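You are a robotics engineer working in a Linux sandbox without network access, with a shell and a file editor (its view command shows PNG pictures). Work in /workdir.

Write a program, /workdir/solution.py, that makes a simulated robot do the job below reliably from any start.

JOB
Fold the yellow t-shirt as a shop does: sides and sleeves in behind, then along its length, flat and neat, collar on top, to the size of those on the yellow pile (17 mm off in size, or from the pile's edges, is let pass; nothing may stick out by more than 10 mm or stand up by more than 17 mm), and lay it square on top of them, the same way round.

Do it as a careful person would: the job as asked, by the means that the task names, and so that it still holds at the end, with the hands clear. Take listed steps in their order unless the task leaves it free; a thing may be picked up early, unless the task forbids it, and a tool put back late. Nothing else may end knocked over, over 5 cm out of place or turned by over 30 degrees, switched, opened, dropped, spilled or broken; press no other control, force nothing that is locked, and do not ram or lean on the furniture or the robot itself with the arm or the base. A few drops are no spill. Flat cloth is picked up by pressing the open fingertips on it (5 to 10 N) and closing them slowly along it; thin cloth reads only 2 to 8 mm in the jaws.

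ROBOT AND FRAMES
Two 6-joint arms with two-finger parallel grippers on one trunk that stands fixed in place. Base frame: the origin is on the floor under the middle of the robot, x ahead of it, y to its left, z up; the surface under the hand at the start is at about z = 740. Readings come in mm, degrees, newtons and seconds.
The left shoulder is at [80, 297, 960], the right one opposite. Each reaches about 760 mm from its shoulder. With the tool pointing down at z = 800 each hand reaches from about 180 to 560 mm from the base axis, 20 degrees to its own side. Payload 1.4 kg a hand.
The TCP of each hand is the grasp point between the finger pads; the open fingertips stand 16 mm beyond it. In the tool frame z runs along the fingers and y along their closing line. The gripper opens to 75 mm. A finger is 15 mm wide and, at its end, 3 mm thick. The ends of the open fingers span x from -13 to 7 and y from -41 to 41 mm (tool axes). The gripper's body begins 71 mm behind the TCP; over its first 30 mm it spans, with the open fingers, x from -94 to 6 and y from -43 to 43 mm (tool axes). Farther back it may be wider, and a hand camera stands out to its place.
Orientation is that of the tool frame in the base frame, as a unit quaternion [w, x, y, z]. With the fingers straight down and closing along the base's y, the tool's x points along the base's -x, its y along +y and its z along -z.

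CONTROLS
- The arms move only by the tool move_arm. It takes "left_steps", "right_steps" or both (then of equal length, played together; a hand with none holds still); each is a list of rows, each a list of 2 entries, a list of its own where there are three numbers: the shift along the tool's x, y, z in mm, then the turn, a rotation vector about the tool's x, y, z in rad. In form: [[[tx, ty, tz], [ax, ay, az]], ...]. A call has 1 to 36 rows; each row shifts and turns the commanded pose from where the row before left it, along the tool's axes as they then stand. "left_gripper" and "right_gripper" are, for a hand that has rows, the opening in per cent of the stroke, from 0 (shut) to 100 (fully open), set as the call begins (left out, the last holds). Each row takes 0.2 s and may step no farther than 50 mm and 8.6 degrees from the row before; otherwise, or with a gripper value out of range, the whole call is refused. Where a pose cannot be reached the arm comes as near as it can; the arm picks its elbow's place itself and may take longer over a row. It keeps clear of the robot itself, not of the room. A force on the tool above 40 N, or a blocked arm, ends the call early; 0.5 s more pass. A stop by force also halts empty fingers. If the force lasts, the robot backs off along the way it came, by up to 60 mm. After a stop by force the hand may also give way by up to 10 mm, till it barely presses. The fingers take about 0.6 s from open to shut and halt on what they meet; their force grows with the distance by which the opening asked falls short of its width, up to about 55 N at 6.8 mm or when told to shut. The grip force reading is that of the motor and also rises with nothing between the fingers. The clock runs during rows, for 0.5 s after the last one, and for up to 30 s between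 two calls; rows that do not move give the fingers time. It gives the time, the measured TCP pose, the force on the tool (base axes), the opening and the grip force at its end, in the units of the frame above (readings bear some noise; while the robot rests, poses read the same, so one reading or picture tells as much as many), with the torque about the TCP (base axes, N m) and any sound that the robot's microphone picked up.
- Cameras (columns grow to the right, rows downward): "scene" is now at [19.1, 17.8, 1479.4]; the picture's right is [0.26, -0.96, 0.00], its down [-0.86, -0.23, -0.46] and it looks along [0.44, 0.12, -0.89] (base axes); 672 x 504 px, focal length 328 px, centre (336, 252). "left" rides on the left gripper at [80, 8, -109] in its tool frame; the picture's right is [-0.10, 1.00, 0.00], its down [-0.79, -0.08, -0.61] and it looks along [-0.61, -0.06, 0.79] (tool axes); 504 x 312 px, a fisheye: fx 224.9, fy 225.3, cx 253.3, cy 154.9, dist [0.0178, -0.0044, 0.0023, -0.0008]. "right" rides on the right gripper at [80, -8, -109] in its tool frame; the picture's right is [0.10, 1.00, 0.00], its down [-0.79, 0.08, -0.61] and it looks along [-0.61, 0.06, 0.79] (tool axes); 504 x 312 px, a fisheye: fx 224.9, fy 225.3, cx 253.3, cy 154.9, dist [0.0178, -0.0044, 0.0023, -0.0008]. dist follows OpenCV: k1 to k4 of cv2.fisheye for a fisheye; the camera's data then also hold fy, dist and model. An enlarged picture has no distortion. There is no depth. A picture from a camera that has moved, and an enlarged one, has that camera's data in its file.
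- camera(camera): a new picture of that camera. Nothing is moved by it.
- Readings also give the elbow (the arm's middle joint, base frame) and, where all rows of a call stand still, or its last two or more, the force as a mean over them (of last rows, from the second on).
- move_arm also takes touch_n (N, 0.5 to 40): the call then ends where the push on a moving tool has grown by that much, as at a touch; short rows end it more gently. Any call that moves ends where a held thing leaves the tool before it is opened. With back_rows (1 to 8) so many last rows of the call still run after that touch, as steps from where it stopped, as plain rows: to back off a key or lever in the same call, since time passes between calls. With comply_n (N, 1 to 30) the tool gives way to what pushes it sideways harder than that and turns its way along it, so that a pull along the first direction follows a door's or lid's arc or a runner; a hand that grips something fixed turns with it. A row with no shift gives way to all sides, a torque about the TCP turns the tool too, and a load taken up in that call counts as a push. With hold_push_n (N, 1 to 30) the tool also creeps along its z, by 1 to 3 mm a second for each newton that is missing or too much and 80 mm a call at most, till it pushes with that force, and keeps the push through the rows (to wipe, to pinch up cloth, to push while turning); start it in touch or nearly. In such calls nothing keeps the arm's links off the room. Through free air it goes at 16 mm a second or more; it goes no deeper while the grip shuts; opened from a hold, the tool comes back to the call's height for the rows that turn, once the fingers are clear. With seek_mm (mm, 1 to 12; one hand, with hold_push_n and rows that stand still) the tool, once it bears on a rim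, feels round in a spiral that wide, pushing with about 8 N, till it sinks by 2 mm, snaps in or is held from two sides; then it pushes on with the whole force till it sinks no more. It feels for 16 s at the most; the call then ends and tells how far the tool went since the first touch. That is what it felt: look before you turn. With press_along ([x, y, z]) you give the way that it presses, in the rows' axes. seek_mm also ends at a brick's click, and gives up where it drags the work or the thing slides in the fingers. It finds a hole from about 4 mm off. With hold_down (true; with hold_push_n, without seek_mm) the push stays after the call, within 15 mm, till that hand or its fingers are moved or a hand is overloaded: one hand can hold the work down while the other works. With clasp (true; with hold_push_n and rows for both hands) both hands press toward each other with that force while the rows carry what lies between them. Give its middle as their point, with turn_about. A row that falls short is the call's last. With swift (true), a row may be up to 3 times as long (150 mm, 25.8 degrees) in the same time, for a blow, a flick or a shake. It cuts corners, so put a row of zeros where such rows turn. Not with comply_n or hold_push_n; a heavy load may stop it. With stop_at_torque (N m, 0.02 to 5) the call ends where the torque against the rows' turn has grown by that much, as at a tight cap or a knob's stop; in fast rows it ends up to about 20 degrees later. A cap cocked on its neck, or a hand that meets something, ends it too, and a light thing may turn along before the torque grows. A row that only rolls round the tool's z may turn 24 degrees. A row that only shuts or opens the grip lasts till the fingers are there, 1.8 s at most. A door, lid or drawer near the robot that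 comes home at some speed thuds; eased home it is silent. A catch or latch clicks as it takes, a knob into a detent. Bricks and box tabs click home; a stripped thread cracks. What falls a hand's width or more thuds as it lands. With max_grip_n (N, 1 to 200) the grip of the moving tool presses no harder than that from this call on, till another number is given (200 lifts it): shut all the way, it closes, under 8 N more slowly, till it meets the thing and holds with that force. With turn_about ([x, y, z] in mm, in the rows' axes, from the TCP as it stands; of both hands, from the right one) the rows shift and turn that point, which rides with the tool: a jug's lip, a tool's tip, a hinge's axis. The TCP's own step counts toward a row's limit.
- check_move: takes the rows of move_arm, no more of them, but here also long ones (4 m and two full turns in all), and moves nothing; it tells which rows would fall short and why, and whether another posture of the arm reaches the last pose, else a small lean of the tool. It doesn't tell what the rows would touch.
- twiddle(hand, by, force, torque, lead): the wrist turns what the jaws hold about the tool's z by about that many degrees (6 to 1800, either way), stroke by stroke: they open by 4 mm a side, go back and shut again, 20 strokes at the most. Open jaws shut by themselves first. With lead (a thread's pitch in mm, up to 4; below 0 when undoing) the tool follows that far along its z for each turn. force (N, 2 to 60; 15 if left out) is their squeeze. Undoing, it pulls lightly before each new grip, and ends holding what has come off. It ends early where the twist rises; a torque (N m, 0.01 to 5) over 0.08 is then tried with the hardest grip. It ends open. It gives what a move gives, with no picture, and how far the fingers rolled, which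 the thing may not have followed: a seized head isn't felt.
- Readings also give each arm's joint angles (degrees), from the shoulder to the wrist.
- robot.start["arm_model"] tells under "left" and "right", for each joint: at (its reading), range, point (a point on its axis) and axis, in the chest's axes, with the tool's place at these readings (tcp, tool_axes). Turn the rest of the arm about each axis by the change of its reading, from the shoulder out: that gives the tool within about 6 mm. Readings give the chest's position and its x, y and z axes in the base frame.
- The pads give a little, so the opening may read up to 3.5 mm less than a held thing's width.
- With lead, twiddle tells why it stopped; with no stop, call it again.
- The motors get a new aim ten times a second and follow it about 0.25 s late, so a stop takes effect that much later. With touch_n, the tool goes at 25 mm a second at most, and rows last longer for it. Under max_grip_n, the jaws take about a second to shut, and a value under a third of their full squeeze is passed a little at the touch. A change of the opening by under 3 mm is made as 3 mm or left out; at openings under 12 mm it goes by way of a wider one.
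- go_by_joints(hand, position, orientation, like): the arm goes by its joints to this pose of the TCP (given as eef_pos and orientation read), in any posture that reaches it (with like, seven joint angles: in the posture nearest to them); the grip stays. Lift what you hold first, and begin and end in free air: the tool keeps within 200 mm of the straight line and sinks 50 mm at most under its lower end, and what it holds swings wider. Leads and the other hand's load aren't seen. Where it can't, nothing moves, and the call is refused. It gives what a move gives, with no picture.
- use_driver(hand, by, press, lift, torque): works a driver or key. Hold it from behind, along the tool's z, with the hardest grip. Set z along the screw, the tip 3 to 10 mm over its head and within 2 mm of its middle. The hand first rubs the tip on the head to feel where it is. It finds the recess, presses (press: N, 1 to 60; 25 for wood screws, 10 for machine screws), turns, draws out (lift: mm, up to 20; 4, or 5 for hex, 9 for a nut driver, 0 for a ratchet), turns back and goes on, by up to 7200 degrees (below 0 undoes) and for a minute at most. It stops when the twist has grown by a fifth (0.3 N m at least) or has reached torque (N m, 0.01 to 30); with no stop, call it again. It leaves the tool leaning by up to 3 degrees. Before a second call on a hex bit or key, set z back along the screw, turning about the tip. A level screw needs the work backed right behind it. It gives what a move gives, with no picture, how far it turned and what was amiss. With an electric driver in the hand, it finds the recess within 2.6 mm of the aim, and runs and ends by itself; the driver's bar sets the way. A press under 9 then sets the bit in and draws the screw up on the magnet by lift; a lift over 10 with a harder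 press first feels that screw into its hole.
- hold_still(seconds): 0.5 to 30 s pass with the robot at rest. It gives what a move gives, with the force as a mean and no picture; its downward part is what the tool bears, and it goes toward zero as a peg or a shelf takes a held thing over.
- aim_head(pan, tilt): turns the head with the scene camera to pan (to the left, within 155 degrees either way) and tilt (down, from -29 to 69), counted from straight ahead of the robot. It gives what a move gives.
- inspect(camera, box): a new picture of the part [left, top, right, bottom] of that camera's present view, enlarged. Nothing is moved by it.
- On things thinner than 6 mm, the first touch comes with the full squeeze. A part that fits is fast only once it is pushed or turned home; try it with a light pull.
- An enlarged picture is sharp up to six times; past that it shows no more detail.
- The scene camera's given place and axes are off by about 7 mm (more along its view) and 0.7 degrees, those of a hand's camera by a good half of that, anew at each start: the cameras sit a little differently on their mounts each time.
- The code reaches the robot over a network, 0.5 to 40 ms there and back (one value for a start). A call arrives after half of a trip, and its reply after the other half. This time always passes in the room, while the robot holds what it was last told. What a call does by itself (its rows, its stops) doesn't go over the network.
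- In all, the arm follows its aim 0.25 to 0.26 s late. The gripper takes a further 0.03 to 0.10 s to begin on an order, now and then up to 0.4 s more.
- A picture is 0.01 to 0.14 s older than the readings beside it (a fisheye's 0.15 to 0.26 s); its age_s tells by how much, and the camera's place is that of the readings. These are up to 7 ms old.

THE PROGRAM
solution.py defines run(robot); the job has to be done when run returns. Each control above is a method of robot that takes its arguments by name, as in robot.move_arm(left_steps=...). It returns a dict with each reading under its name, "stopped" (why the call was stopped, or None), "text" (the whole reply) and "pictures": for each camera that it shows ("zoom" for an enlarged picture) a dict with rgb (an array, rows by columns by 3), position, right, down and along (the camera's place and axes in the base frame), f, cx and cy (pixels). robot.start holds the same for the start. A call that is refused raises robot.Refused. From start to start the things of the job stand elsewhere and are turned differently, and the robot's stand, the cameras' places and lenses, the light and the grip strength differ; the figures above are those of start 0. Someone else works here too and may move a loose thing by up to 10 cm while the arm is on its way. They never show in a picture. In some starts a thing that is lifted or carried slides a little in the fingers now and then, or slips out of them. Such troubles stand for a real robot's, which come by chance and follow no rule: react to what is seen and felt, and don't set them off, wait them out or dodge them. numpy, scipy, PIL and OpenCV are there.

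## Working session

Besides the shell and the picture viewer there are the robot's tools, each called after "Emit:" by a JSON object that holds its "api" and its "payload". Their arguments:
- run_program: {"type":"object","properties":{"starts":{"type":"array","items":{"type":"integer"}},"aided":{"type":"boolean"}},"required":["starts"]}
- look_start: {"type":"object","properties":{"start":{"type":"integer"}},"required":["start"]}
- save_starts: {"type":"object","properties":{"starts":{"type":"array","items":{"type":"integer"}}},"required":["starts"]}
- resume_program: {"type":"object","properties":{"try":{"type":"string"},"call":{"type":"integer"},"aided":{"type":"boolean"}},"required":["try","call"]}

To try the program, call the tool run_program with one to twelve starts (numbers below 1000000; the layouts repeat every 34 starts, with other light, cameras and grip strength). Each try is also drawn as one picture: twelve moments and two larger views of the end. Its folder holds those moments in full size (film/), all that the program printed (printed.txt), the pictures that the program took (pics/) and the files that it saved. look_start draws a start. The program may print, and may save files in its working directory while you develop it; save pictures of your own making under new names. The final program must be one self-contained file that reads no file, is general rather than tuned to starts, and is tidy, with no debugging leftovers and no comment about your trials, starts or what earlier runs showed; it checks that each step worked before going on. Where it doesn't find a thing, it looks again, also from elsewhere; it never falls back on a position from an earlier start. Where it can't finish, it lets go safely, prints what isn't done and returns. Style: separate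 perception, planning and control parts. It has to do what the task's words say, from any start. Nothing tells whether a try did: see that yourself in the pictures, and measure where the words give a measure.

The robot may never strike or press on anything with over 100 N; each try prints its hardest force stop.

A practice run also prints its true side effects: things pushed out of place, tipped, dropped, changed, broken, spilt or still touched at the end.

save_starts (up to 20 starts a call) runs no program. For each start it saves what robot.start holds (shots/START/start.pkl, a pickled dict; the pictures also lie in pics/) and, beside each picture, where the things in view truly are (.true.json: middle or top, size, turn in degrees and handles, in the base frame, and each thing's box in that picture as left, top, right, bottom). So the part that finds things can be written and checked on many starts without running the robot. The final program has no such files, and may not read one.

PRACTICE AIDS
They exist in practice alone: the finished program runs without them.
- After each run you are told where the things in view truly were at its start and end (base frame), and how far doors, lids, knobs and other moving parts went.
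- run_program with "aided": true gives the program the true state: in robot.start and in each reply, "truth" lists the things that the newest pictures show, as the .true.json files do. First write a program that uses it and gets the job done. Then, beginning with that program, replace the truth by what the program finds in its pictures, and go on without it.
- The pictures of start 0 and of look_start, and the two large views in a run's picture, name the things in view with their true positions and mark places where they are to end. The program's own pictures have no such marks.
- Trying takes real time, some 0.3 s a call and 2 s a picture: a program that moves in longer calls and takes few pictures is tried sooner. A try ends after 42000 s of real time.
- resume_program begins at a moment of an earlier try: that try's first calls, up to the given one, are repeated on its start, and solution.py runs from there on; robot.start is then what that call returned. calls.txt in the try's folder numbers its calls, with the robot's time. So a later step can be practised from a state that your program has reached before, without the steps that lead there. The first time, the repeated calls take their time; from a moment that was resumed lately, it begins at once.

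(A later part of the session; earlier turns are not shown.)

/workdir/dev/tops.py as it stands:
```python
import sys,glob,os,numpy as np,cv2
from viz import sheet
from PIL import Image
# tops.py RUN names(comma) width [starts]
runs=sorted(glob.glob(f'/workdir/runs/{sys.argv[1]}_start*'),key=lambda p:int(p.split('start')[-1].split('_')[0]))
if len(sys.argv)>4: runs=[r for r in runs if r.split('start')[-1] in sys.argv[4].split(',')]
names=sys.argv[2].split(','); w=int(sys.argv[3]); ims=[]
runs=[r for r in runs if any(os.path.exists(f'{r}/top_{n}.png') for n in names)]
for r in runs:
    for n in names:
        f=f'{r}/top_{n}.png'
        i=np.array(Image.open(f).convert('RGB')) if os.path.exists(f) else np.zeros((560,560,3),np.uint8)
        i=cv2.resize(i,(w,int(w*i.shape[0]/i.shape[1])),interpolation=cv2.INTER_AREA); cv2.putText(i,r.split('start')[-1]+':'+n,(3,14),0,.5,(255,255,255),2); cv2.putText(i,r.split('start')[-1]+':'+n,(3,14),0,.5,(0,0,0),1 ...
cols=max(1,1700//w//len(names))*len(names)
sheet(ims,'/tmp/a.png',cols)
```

```bash
cd /workdir
cd dev; python3 tops.py 014 4,5 420; cat zs.py; cat ../runs/014_start2/log.txt | cut -c1-260
```

```text
import sys,glob,numpy as np,cv2
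from viz import sheet
from PIL import Image
# zs.py RUN starts indices width cols [pattern]
ims=[];w=int(sys.argv[4]);pat=sys.argv[6] if len(sys.argv)>6 else 'pics/*zoom.png'
for s in sys.argv[2].split(','):
    fs=sorted(glob.glob(f'/workdir/runs/{sys.argv[1]}_start{s}*/{pat}'))
    for k in sys.argv[3].split(','):
        i=np.array(Image.open(fs[int(k)]).convert('RGB')); i=cv2.resize(i,(w,w*i.shape[0]//i.shape[1]),interpolation=cv2.INTER_AREA)
        cv2.putText(i,f'{s}:{k}',(3,14),0,.5,(255,255,255),2); cv2.putText(i,f'{s}:{k}',(3,14),0,.5,(0,0,0),1); ims.append(i)
sheet(ims,'/tmp/a.png',int(sys.argv[5]))
  TRUTH top 748 own [[266, 215, 742], [343, -109, 742], [700, -112, 743], [583, 379, 743]] neck [727, 153, 742] corners [[266, 215, 742], [343, -109, 742], [700, -112, 743], [583, 379, 743]]
0: shift [1.  0.6] -0.1 share 1.00 strain 0.2
  costs left [ 10   3   1   1   1   1   1   1   2  19 101]
  hold left (30, 135) heading 0.0
  costs right [ 494  421  288  187  142  170  249  368  479 1751 1698]
  costs right [219  93  23   8   4   4  15  77 188 549 499]
  hold right (325, -205) heading 20.000000000000004
  left sees: change [12.6  3.1  0.8] [1.3 0.1 2.4] share 1.00 n 685 surprise 5
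  right sees: change [ 3.7 -4.4 -6.2] [-2.1  1.2  0.9] share 0.91 n 398 surprise 3
[press] t=18.2 real=62 gap=244
    l tip=[306.3 187.1 740.7] e=[-4.2  1.6  9.2] h/l/t=-1/4/-0 F=[-1.1  2.2 13.9] o=40.0
    r tip=[676.7 -69.7 741.7] e=[12.9  7.9 16.7] h/l/t=21/37/-0 F=[-4.1 -1.3  3.2] o=40.0
  landed {'left': (array([-3.4, -1. , -1.3]), 3.8), 'right': (array([ 0.7,  4.3, -0.5]), 2.6)}
[laid] t=26.3 real=381 gap=232
    l tip=[541.4 320.6 751.3] e=[-0.7  0.5  1.3] h/l/t=-90/5/1 F=[-4.3  0.7  0.1] o=3.5
    r tip=[286.7 -50.2 746.9] e=[ 1.7 -3.5 -3.1] h/l/t=-64/12/-1 F=[ 2.8  0.8 -1.2] o=2.2
  TRUTH top 767 own [[552, 344, 746], [249, 277, 742], [256, -81, 741], [700, 106, 742]] neck [501, -72, 742] corners [[249, 277, 742], [245, -76, 742], [700, 106, 742], [552, 344, 746]]
1: shift [18.5 -7.3] 2.6 share 0.94 strain 1.5
  under left heading 106 costs [ 0  3  3  6  6  0  3  4  6 16]
  under right heading -74 costs [ 4  7  7 17 10  4  6  7  9 10]
  left sees: change [-5.8 -6.1 -1.6] [-1.2  1.5 -0.8] share 0.97 n 529 surprise 14
  right sees: change [ 3.7 -4.2  1.3] [-0.8 -0.8  0.1] share 0.94 n 557 surprise 3
[press] t=46.6 real=563 gap=103
    l tip=[324.5 260.4 739.5] e=[-4.  -0.4  7.8] h/l/t=105/8/1 F=[-1.6  0.9 16. ] o=39.7
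    r tip=[403.2 -82.1 740.1] e=[-4.   0.1 12.3] h/l/t=-73/8/-0 F=[-1.2 -2.3 11.3] o=40.0
  landed {'left': (array([-1.2, -3.5, -2.5]), 2.9), 'right': (array([ 1.1,  5.5, -1.8]), 3.8)}
[top] t=52.5 real=699 gap=133
    l tip=[469.3 303.3 927.6] e=[-1.1  0.8 -0.4] h/l/t=105/8/-0 F=[-3.4 -0.4 -1.8] o=2.9
    r tip=[554.6 -39.2 924. ] e=[ 0.5  2.  -4. ] h/l/t=-79/-4/12 F=[0.8 0.9 1.2] o=3.8
  TRUTH top 946 own [[525, 353, 745], [443, 324, 885], [509, -10, 792], [697, 91, 741]] neck [559, -57, 845] corners [[443, 324, 885], [556, -67, 889], [697, 91, 741], [525, 353, 745]]
  SLAB [404, -302, 771] -13 tilt 0
  SLAB [414, -303, 750] -16 tilt 0
[laid] t=56.0 real=772 gap=111
    l tip=[264.8 244.2 751.5] e=[-3.1  0.9 -2.5] h/l/t=105/4/1 F=[0.3 0.6 1.4] o=2.9
    r tip=[349.3 -96.3 750.5] e=[-0.9 -0.8 -3.5] h/l/t=-75/8/-0 F=[ 2.6  1.  -0.7] o=3.8
  TRUTH top 766 own [[482, 345, 748], [276, 283, 741], [438, -26, 741], [651, 33, 742]] neck [424, -108, 742] corners [[233, 269, 747], [347, -120, 747], [651, 33, 742], [482, 345, 748]]
2: shift [-13.7  -3.9] -1.8 share 1.00 strain 0.4
  near edge [-92. -86. -89. -89. -89. -84. -84. -87. -88. -80.]
  under left heading 104 costs [ 0  3  3  6  6  0  3  4  6 12]
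  under right heading 104 costs [ 0  4  3 18  6  0  3  3  6  6]
  left sees: change [ 0.5  6.5 -3.1] [ 0.5 -1.1 -0.4] share 0.87 n 476 surprise 12
  right sees: change [-0.2 -0.7  0.3] [-0.5 -0.  -1.2] share 0.63 n 568 surprise 9
  deeper ['left']
[press] t=73.1 real=854 gap=150
    l tip=[423.5 294.4 735.8] e=[-2.1  1.  12.6] h/l/t=104/8/0 F=[-3.1  0.9 13.1] o=40.0
    r tip=[522.9 -56.8 741.1] e=[ 0.9 -0.4 15.5] h/l/t=105/7/-0 F=[ 2.5  2.7 13.3] o=39.7
  landed {'left': (array([ 4.2,  0.7, -6.1]), 3.8), 'right': (array([-2.3, -3.3, -1.1]), 3.2)}
[top] t=79.2 real=976 gap=164
    l tip=[253.2 252.1 911. ] e=[-0.5 -3.7  1.1] h/l/t=105/7/0 F=[ 2.4 -0.5  0.4] o=3.5
    r tip=[ 349.5 -102.2  904.5] e=[ 0.4  3.7 -5.4] h/l/t=103/8/0 F=[3.  2.8 0.2] o=3.2
  TRUTH top 926 own [[251, 293, 860], [281, 287, 742], [437, -18, 741], [351, -38, 770]] neck [353, -118, 815] corners [[219, 276, 809], [351, -139, 867], [439, -28, 743], [292, 289, 743]]
  SLAB [404, -302, 771] -13 tilt 0
  SLAB [414, -303, 750] -16 tilt 0
[laid] t=81.8 real=1024 gap=157
    l tip=[429.1 295.1 753.3] e=[ 3.7 -0.5 -0.7] h/l/t=103/7/-1 F=[-2.8 -0.4  0.5] o=3.5
    r tip=[516.5 -57.8 750.8] e=[-3.1  3.5 -3.2] h/l/t=105/9/0 F=[-5.9 -2.2 -0.3] o=3.2
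  TRUTH top 765 own [[384, 320, 742], [303, 295, 742], [438, -18, 741], [380, -35, 746]] neck [435, -102, 742] corners [[248, 284, 745], [337, -113, 746], [529, -65, 748], [434, 328, 751]]
3: shift [-4.   9.1] 0.2 left [102.  94.  96.  93.  91.  93.  96.  98. 101.  99.] right [-89. -93. -95. -96. -96. -94. -95. -98. -99. -98.] end [406. 415. 424. 416. 412. 410. 411. 416. 421. 411.]
  choose [52 58 34 10 28 12 24 34 19]
  left sees: change [-8.9 -8.9  2.2] [-0.5  1.4 -0.3] share 0.27 n 155 surprise 11
  right sees: change [ 0.6 -5.7 -2. ] [-0.4  0.1  0.2] share 0.83 n 508 surprise 4
[press] t=102.1 real=1130 gap=34
    l tip=[462.4 100.1 739.3] e=[ 0.8 -1.2 12.1] h/l/t=-94/36/-1 F=[-3.1  2.4  9.5] o=36.5
    r tip=[324.7  70.7 742.2] e=[ 0.3  3.8 15.1] h/l/t=105/16/-2 F=[-0.5 -1.2  9.9] o=37.1
  landed {'left': (array([ 4.3, -3.6, -3.2]), 3.2), 'right': (array([13. , 14.1,  0.7]), 4.2)}
  got {'left': array([223.1,  72.3]), 'right': array([208. , -56.4])}
  roll side high 120 hem_end 36 end -177
[top] t=107.2 real=1263 gap=34
    l tip=[497.4 -36.4 859.3] e=[-4.3 -3.5 -0.7] h/l/t=-91/33/-6 F=[-1.5  0.8  0.1] o=3.5
    r tip=[372.6 -66.9 858.6] e=[ 1.5 -1.2 -1.4] h/l/t=106/13/-16 F=[ 3.6  2.9 -0.8] o=4.5
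  TRUTH top 883 own [[435, 111, 742], [352, 89, 742], [422, -37, 748], [395, -69, 755]] neck [427, -125, 742] corners [[301, 79, 750], [331, -143, 748], [521, -105, 747], [488, 125, 742]]
  SLAB [404, -302, 771] -13 tilt 0
  SLAB [414, -303, 750] -16 tilt 0
[laid] t=111.5 real=1355 gap=26
    l tip=[417.9 273.4 760.3] e=[-6.6 -1.3 -3.7] h/l/t=-96/21/-5 F=[-0.1 -1.2  1.9] o=3.5
    r tip=[301.9 243.3 758.9] e=[ 8.1  1.4 -5.1] h/l/t=109/18/-11 F=[-0.3 -2.   0.3] o=4.5
  TRUTH top 785 own [[419, 238, 741], [336, 213, 741], [402, 145, 741], [372, 124, 745]] neck [407, 82, 742] corners [[262, 260, 747], [290, 64, 747], [511, 139, 743], [424, 312, 767]]
4: shift [-5.  13.2] -0.8 left [ 90.  95.  95. 102. 105. 107. 107. 108. 110. 108.] right [ -80. -103. -103.  -96.  -96. -100. -107. -110. -111. -112.] end [217. 224. 234. 225. 220. 217. 217. 219. 226. 212.]
  TRUTH top 785 own [[419, 238, 741], [336, 213, 741], [402, 145, 741], [372, 124, 745]] neck [407, 82, 742] corners [[262, 260, 747], [290, 64, 747], [511, 139, 743], [424, 312, 767]]
PILE [ 409. -301.] -13.2 share 1.00
  push 1 75 -50 stance -1 0 from [ 409. -301.] -13.2 to 404-227j 20.4
  deeper ['right']
[press] t=140.9 real=1544 gap=531
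    r tip=[ 429.2 -428.2  733.9] e=[-0.7  3.  10.3] h/l/t=-103/-27/-1 F=[-3.7  0.7 10. ] o=59.8
  right touch: off -6.1 sd 2.0
[pushed] t=144.2 real=1552 gap=524
    r tip=[ 492.  -307.7  753.6] e=[ 5.9 -4.2  6.6] h/l/t=-69/-24/1 F=[-2.8 -0.5  4.6] o=59.5
  TRUTH top 785 own [[419, 238, 741], [336, 213, 741], [402, 145, 741], [372, 124, 745]] neck [407, 82, 742] corners [[262, 260, 747], [290, 64, 747], [511, 139, 743], [424, 312, 767]]
PILE [ 413.6 -232.7] 22.6 share 1.00
  TRUTH top 785 own [[419, 238, 741], [336, 213, 741], [402, 145, 741], [372, 124, 745]] neck [407, 82, 742] corners [[262, 260, 747], [290, 64, 747], [511, 139, 743], [424, 312, 767]]
4: shift [-0.  -0.2] 0.0 left [ 90.  95.  95. 102. 106. 107. 107. 108. 110. 108.] right [ -80. -103. -103.  -96.  -95. -102. -107. -110. -111. -112.] end [217. 225. 236. 225. 220. 217. 217. 219. 226. 212.]
  corners {'left': (np.float64(204.0), np.float64(111.0)), 'right': (np.float64(217.0), np.float64(-112.0))}
  choose [ 5  5  7  8  8 10  8  8 10]
  left sees: change [ -8.8 -13.9   3.4] [-1.4  1.5  0.1] share 0.50 n 239 surprise 19
  right sees: change [ 0.3 -2.2  0.4] [-0.5 -0.3 -0. ] share 0.70 n 464 surprise 2
  deeper ['left']
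[press] t=162.6 real=1619 gap=73
    l tip=[496.1 142.8 740.1] e=[-1.1 -0.4 14.4] h/l/t=-76/9/-7 F=[ 0.1  0.1 12.5] o=60.2
    r tip=[296.9  78.1 744.1] e=[-2.  -4.5 13. ] h/l/t=-60/-7/6 F=[-0.2 -5.3 14.5] o=59.8
  landed {'left': (array([-3.6, -0.2, -6.6]), 4.5), 'right': (array([10.3, 19.7, -2.4]), 3.5)}
  got {'left': array([173.4,  99.4]), 'right': array([170.3, -89.4])}
[hang] t=174.7 real=2015 gap=68
    l tip=[ 266.1 -181.2  995.8] e=[-3.   0.9 -4. ] h/l/t=22/10/-18 F=[-0.2  0.5 -0.2] o=4.5
    r tip=[ 336.3 -357.5  998.1] e=[-4.9  5.6 -1.7] h/l/t=37/12/7 F=[-2.6  3.  -2.2] o=3.5
  TRUTH top 1019 own [[270, -90, 742], [218, -156, 742], [374, -357, 877], [277, -176, 881]] neck [333, -239, 997] corners [[175, -194, 741], [344, -387, 865], [374, -355, 888], [302, -53, 752]]
  SLAB [410, -229, 771] 23 tilt 0
  SLAB [419, -224, 750] 16 tilt 0
[laid] t=178.3 real=2226 gap=59
    l tip=[ 430.9 -121.3  796.2] e=[ 3.3 -5.4  1.2] h/l/t=22/10/-9 F=[-3.6  2.4 -0.4] o=4.5
    r tip=[ 500.6 -292.1  793.5] e=[ 0.8  4.8 -1.5] h/l/t=37/11/8 F=[-5.4  0.5  0.6] o=3.5
  TRUTH top 813 own [[270, -91, 742], [224, -160, 741], [465, -333, 741], [350, -145, 741]] neck [496, -177, 783] corners [[177, -193, 742], [443, -361, 752], [529, -219, 783], [302, -54, 752]]
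[end] t=187.0 real=2282 gap=461
    l tip=[ 150.5  536.5 1001.1] e=[ 0.5 -3.5  1.1] h/l/t=70/9/-0 F=[0.8 2.3 1. ] o=44.5
    r tip=[  91.7 -535.5  999.3] e=[ 1.7  4.5 -0.7] h/l/t=-82/9/-1 F=[ 0.  -2.3  1.7] o=43.5
```

View /tmp/a.png

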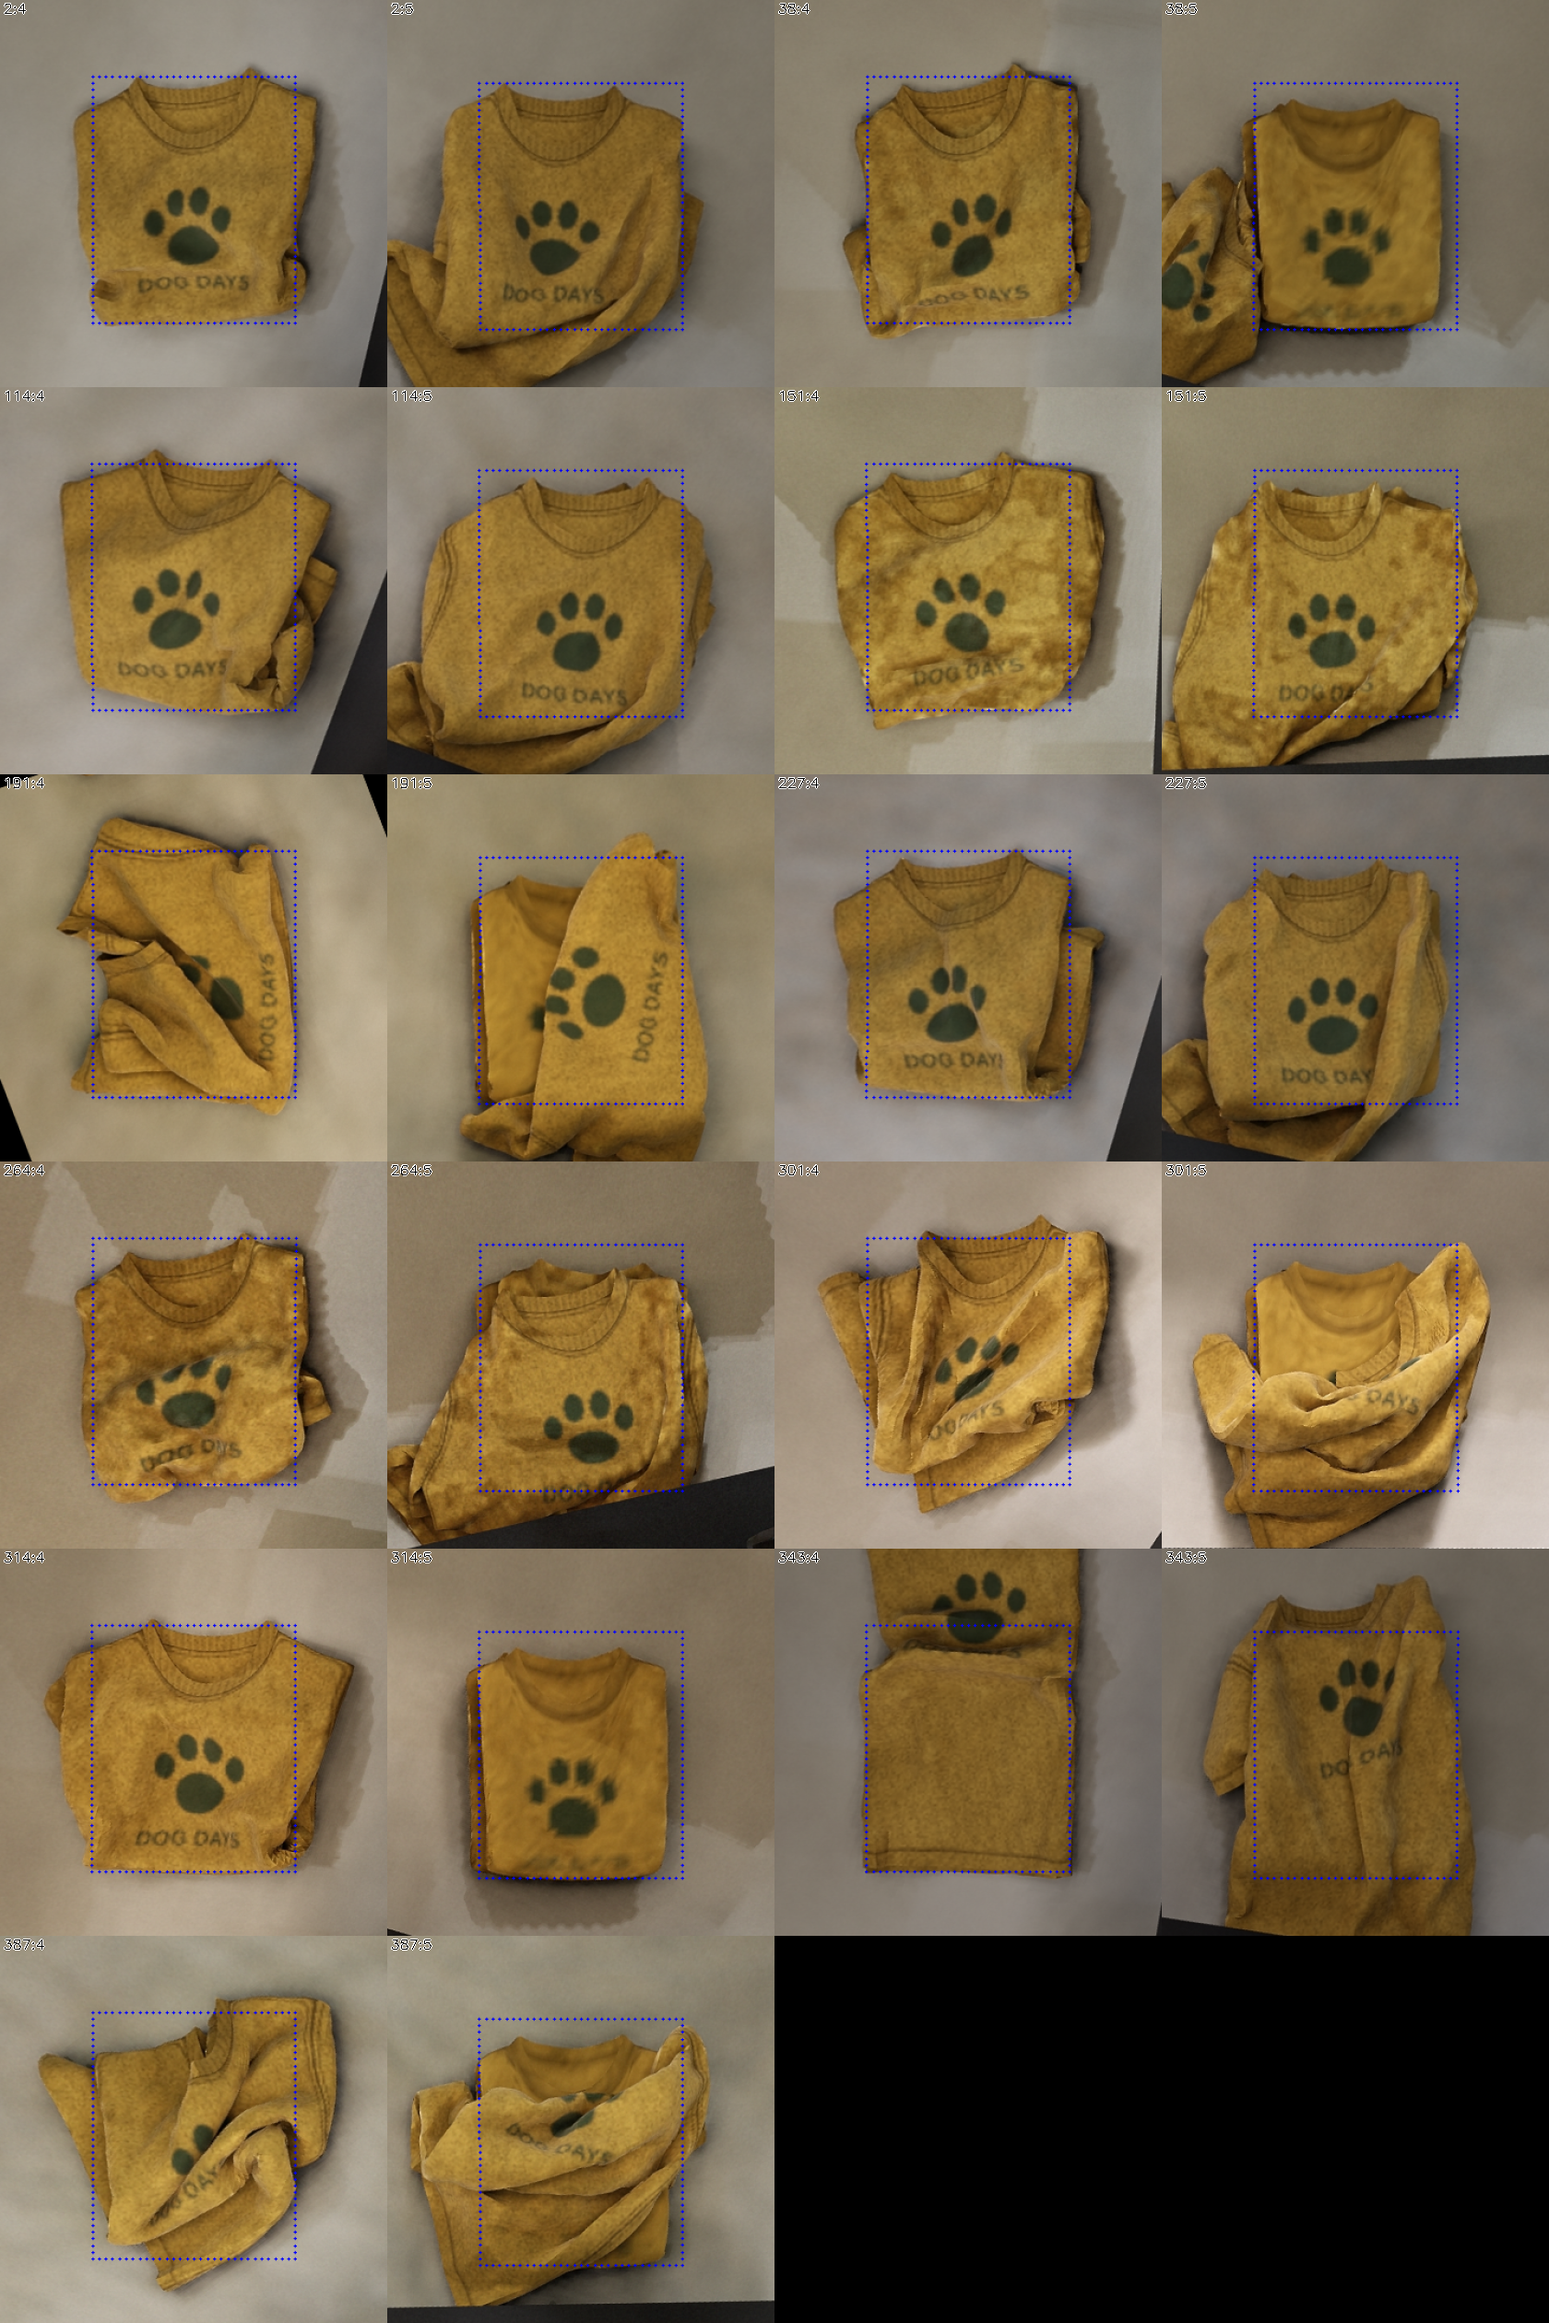

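```bash
cd /workdir; for s in 2 38 114 151 191 227 264 301 314 343 387; do echo "== $s"; awk '/^3: /{f=1} f{print} /^4: /{if(f)exit}' runs/014_start$s/log.txt | grep -E "roll|TRUTH|landed|STOP|SHORT|MISS|tip=" | grep -v -E "F=\[.* 1[0-9]\.. ?\]" | sed -e 's/ corners .*//' -e 's/F=.*o=/o=/' -e 's/array//g' | cut -c1-150 | tail -9; done; ls runs/014_start2/pics | tr '\n' ' '
```

```text
== 2
    r tip=[324.7  70.7 742.2] e=[ 0.3  3.8 15.1] h/l/t=105/16/-2 o=37.1
  landed {'left': (([ 4.3, -3.6, -3.2]), 3.2), 'right': (([13. , 14.1,  0.7]), 4.2)}
  roll side high 120 hem_end 36 end -177
    l tip=[497.4 -36.4 859.3] e=[-4.3 -3.5 -0.7] h/l/t=-91/33/-6 o=3.5
    r tip=[372.6 -66.9 858.6] e=[ 1.5 -1.2 -1.4] h/l/t=106/13/-16 o=4.5
  TRUTH top 883 own [[435, 111, 742], [352, 89, 742], [422, -37, 748], [395, -69, 755]] neck [427, -125, 742]
    l tip=[417.9 273.4 760.3] e=[-6.6 -1.3 -3.7] h/l/t=-96/21/-5 o=3.5
    r tip=[301.9 243.3 758.9] e=[ 8.1  1.4 -5.1] h/l/t=109/18/-11 o=4.5
  TRUTH top 785 own [[419, 238, 741], [336, 213, 741], [402, 145, 741], [372, 124, 745]] neck [407, 82, 742]
== 38
  landed {'left': (([-2. , -4.1,  4.7]), 3.7), 'right': (([7.8, 2.7, 2.9]), 2.2)}
  roll across high 120 hem_end 57 end -186
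    l tip=[489.5 -32.8 854.8] e=[-0.7 -5.4 -5.2] h/l/t=-118/30/3 o=3.5
    r tip=[341.5 -52.4 855.7] e=[-3.9  1.4 -4.3] h/l/t=11/33/1 o=2.2
  TRUTH top 871 own [[421, 127, 742], [306, 77, 742], [425, -35, 742], [364, -51, 745]] neck [423, -123, 743]
    l tip=[430.4 282.8 753.9] e=[ -1.3 -10.6 -10.1] h/l/t=-110/26/-8 o=3.5
    r tip=[288.5 263.  756.8] e=[ 1.6 -3.9 -7.2] h/l/t=48/50/27 o=2.2
  TRUTH top 780 own [[430, 260, 741], [317, 222, 741], [400, 138, 742], [345, 132, 745]] neck [398, 66, 742]
== 114
  landed {'left': (([ 17.8, -14.6,  14.7]), 1.8), 'right': (([ 5.8,  3.4, -0.2]), 4.1)}
  roll side high 165 hem_end 69 end -157
    l tip=[504.5 -49.3 901.3] e=[-7.2 -4.4 -3.7] h/l/t=-91/36/1 o=1.8
    r tip=[364.8 -79.3 906.8] e=[5.8 0.7 1.8] h/l/t=107/8/-12 o=4.0
  TRUTH top 934 own [[376, 54, 742], [303, -33, 742], [380, -45, 741], [371, -64, 745]] neck [387, -149, 742]
    l tip=[436.3 243.3 760.1] e=[-8.9 -1.2 -3.9] h/l/t=-97/13/-2 o=1.8
    r tip=[295.6 209.2 762.8] e=[ 3.2 -0.2 -1.2] h/l/t=102/19/-1 o=4.0
  TRUTH top 783 own [[344, 160, 742], [278, 84, 751], [359, 102, 741], [380, 85, 741]] neck [374, 42, 742]
== 151
    r tip=[308.9  66.9 743.9] e=[10.2 13.  16.3] h/l/t=39/43/2 o=37.4
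  landed {'left': (([ 4.6, -4.1,  6.5]), 3.1), 'right': (([11. , 14.3,  2.4]), 3.4)}
  roll across high 165 hem_end 99 end -147
    l tip=[474.9 -58.  899.3] e=[-3.3 -2.5 -5.7] h/l/t=-137/26/15 o=2.9
    r tip=[334.2 -81.5 905.4] e=[0.1 0.5 0.4] h/l/t=40/36/-3 o=3.4
  TRUTH top 924 own [[404, 8, 742], [302, -17, 742], [352, -54, 742], [364, -60, 753]] neck [392, -148, 742]
    l tip=[418.5 223.4 760.9] e=[-8.  -3.4 -3.1] h/l/t=-124/12/7 o=2.9
    r tip=[283.3 199.5 764. ] e=[ 0.9 -0.9  0. ] h/l/t=51/52/9 o=3.1
  TRUTH top 781 own [[401, 144, 741], [291, 141, 741], [337, 82, 741], [371, 95, 744]] neck [393, 18, 742]
== 191
  landed {'left': (([ 6.4, -2.1, -2.1]), 3.1), 'right': (([-23.8, -12.6,  -4. ]), 0.0)}
  roll edge high 165 hem_end 80 end -135
    l tip=[522.3 -53.8 915.3] e=[ 6.1 -1.3 10.3] h/l/t=-73/37/-5 o=3.5
    r tip=[317.3 -99.6 906.7] e=[1.4 0.7 1.7] h/l/t=104/12/-12 o=0.0
  TRUTH top 931 own [[562, 39, 742], [449, 156, 752], [462, -34, 741], [540, -70, 774]] neck [531, -139, 745]
    l tip=[442.9 213.9 763.1] e=[-9.5 -1.  -0.9] h/l/t=-77/16/-13 o=3.5
    r tip=[253.8 168.4 760.9] e=[ 1.6  1.2 -3.1] h/l/t=101/24/-8 o=0.0
  TRUTH top 791 own [[551, 120, 747], [420, 216, 746], [455, 23, 741], [489, 80, 745]] neck [507, 18, 772]
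== 227
    r tip=[318.6  54.8 740.6] e=[ 1.9  1.5 13.3] h/l/t=108/5/-2 o=38.2
  landed {'left': (([  4.9, -11.8,   4.9]), 4.4), 'right': (([12. ,  9.6, -1.1]), 5.8)}
  roll side high 120 hem_end 31 end -187
    l tip=[486.3 -45.9 852. ] e=[-6.5 -1.  -8. ] h/l/t=-90/30/-2 o=4.2
    r tip=[366.9 -79.8 859.4] e=[ 3.7 -0.7 -0.6] h/l/t=114/4/-11 o=5.8
  TRUTH top 883 own [[380, 98, 742], [302, 56, 742], [418, -54, 745], [430, -72, 751]] neck [434, -142, 742]
    l tip=[405.9 269.  761.6] e=[-3.4 -2.3 -2.4] h/l/t=-93/18/-6 o=4.2
    r tip=[282.2 241.3 763.9] e=[ 2.6  4.2 -0.1] h/l/t=112/18/-11 o=5.8
  TRUTH top 787 own [[334, 196, 741], [293, 114, 742], [371, 124, 741], [375, 135, 741]] neck [403, 81, 742]
== 264
  roll across high 120 hem_end 50 end -199
    l tip=[506.8 -24.1 871.8] e=[ 4.1 -3.  11.8] h/l/t=-121/30/9 o=3.7
    r tip=[356.2 -53.4 859.4] e=[-2.  -3.3 -0.6] h/l/t=24/32/2 o=2.8
  TRUTH top 870 own [[413, 104, 742], [322, 68, 742], [444, -48, 741], [383, -50, 747]] neck [420, -137, 742]
    l tip=[439.2 315.6 765.1] e=[3.3 4.2 1.1] h/l/t=-100/32/-8 o=3.7
    r tip=[292.1 279.2 762.1] e=[ 0.7 -3.1 -1.9] h/l/t=47/50/5 o=2.8
  SHORT ['right'] row 4 (row 4: the arm would meet the robot's body; short by 2.0 mm and 5.0 degrees)
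  STOP stopped in row 2 (left hand): the force on the tool changed by as much as was asked; the commanded pose now lies on the row's line, as far alon
  TRUTH top 790 own [[398, 280, 741], [312, 224, 741], [432, 177, 741], [375, 159, 745]] neck [431, 95, 742]
== 301
  landed {'left': (([ 4.6, -2.1,  0.7]), 3.7), 'right': (([-24.3, -10.9,  -1.5]), 0.0)}
  roll edge high 120 hem_end 28 end -194
    l tip=[505.  -42.3 861.4] e=[ 1.5 -3.1  1.4] h/l/t=-74/33/-6 o=3.7
    r tip=[308.1 -86.1 859.6] e=[-2.1 -3.5 -0.4] h/l/t=103/11/-11 o=0.0
  TRUTH top 883 own [[563, 110, 742], [410, 203, 752], [464, -42, 741], [466, -46, 743]] neck [444, -150, 742]
    l tip=[425.  283.  761.9] e=[-5.2 -3.7 -2.1] h/l/t=-78/12/-12 o=3.7
    r tip=[236.3 241.6 756.2] e=[-0.6 -1.6 -7.8] h/l/t=99/29/-2 o=0.0
  TRUTH top 790 own [[550, 190, 741], [384, 321, 742], [450, 107, 741], [466, 126, 741]] neck [481, 76, 742]
== 314
    r tip=[331.4  65.4 743.3] e=[ 2.6  7.1 16.2] h/l/t=103/14/-1 o=37.0
  landed {'left': (([ 5.2, -1.1, -4.4]), 3.4), 'right': (([ 8.7, 15. ,  1.9]), 3.5)}
  roll side high 165 hem_end 66 end -162
    l tip=[509.9 -43.5 902. ] e=[-5.9  0.6 -3. ] h/l/t=-93/36/5 o=3.4
    r tip=[371.7 -76.8 905.2] e=[ 4.5 -0.3  0.2] h/l/t=104/14/-8 o=3.5
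  TRUTH top 920 own [[451, 59, 742], [346, 21, 741], [408, -74, 745], [539, -51, 749]] neck [456, -110, 744]
    l tip=[447.3 252.6 760.4] e=[-4.1  1.6 -3.6] h/l/t=-97/12/-2 o=3.4
    r tip=[303.9 218.1 765.6] e=[ 1.2 -0.5  1.6] h/l/t=104/23/-4 o=3.5
  TRUTH top 785 own [[436, 156, 741], [325, 138, 741], [374, 93, 741], [481, 109, 741]] neck [404, 58, 742]
== 343
    r tip=[320.8  80.6 751.6] e=[0. 0. 0.] h/l/t=40/35/1 o=2.0
  TRUTH top 769 own [[382, 286, 742], [306, 272, 742], [459, -33, 741], [368, -45, 745]] neck [424, -116, 742]
  SHORT ['right'] row 2 (row 2: the arm would meet the robot's body; short by 15.0 mm and 3.0 degrees)
  STOP stopped in row 2 (left hand): the force on the tool changed by as much as was asked; the commanded pose now lies on the row's line, as far alon
    l tip=[455.   73.8 800.1] e=[0. 0. 0.] h/l/t=-129/34/-0 o=2.9
    r tip=[325.7  60.9 779.1] e=[0. 0. 0.] h/l/t=36/38/1 o=2.0
  SHORT ['right'] row 1 (row 1: the arm would meet the robot's body; short by 20.0 mm and 3.0 degrees)
  STOP stopped in row 1 (left hand): the force on the tool changed by as much as was asked; the commanded pose now lies on the row's line, as far alon
  TRUTH top 791 own [[407, 259, 742], [312, 249, 742], [459, -34, 741], [369, -47, 745]] neck [425, -117, 742]
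== 387
  landed {'left': (([ 6.6, -1.4,  3.4]), 3.6), 'right': (([-0.5,  7.5, -7.2]), 0.0)}
  roll edge high 165 hem_end 74 end -147
    l tip=[548.3 -10.7 900.9] e=[ 0.3 -1.1 -4.1] h/l/t=-65/38/-7 o=3.6
    r tip=[370.  -78.5 906. ] e=[-0.3 -0.7  1. ] h/l/t=111/12/-12 o=0.0
  TRUTH top 905 own [[575, 156, 742], [408, 202, 752], [485, -11, 741], [523, -19, 743]] neck [540, -107, 742]
    l tip=[443.6 255.5 762.3] e=[-1.7 -2.8 -1.7] h/l/t=-70/11/-13 o=3.6
    r tip=[269.2 191.3 763.3] e=[ 1.7  1.1 -0.7] h/l/t=109/16/-11 o=0.0
  TRUTH top 788 own [[557, 222, 741], [374, 283, 753], [466, 93, 741], [484, 101, 742]] neck [497, 73, 747]
000_left.json 000_left.png 000_right.json 000_right.png 000_scene.json 000_scene.png 004_scene.json 004_scene.png 006_zoom.json 006_zoom.png 009_left.json 009_left.png 010_right.json 010_right.png 022_zoom.json 022_zoom.png 025_left.json 025_left.png 026_right.json 026_right.png 032_zoom.json 032_zoom.png 039_zoom.json 039_zoom.png 042_left.json 042_left.png 043_right.json 043_right.png 050_zoom.json 050_zoom.png 057_zoom.json 057_zoom.png 060_left.json 060_left.png 061_right.json 061_right.png 067_zoom.json 067_zoom.png 077_zoom.json 077_zoom.png 079_zoom.json 079_zoom.png 089_zoom.json 089_zoom.png 091_zoom.json 091_zoom.png 094_left.json 094_left.png 095_right.json 095_right.png 103_zoom.json 103_zoom.png 109_zoom.json 109_zoom.png 
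```

```bash
cd /workdir/dev; python3 zs.py 014 2,38,114,151,191,227,264,301,314,343,387 6 520 3
```

```text
(no output)
```

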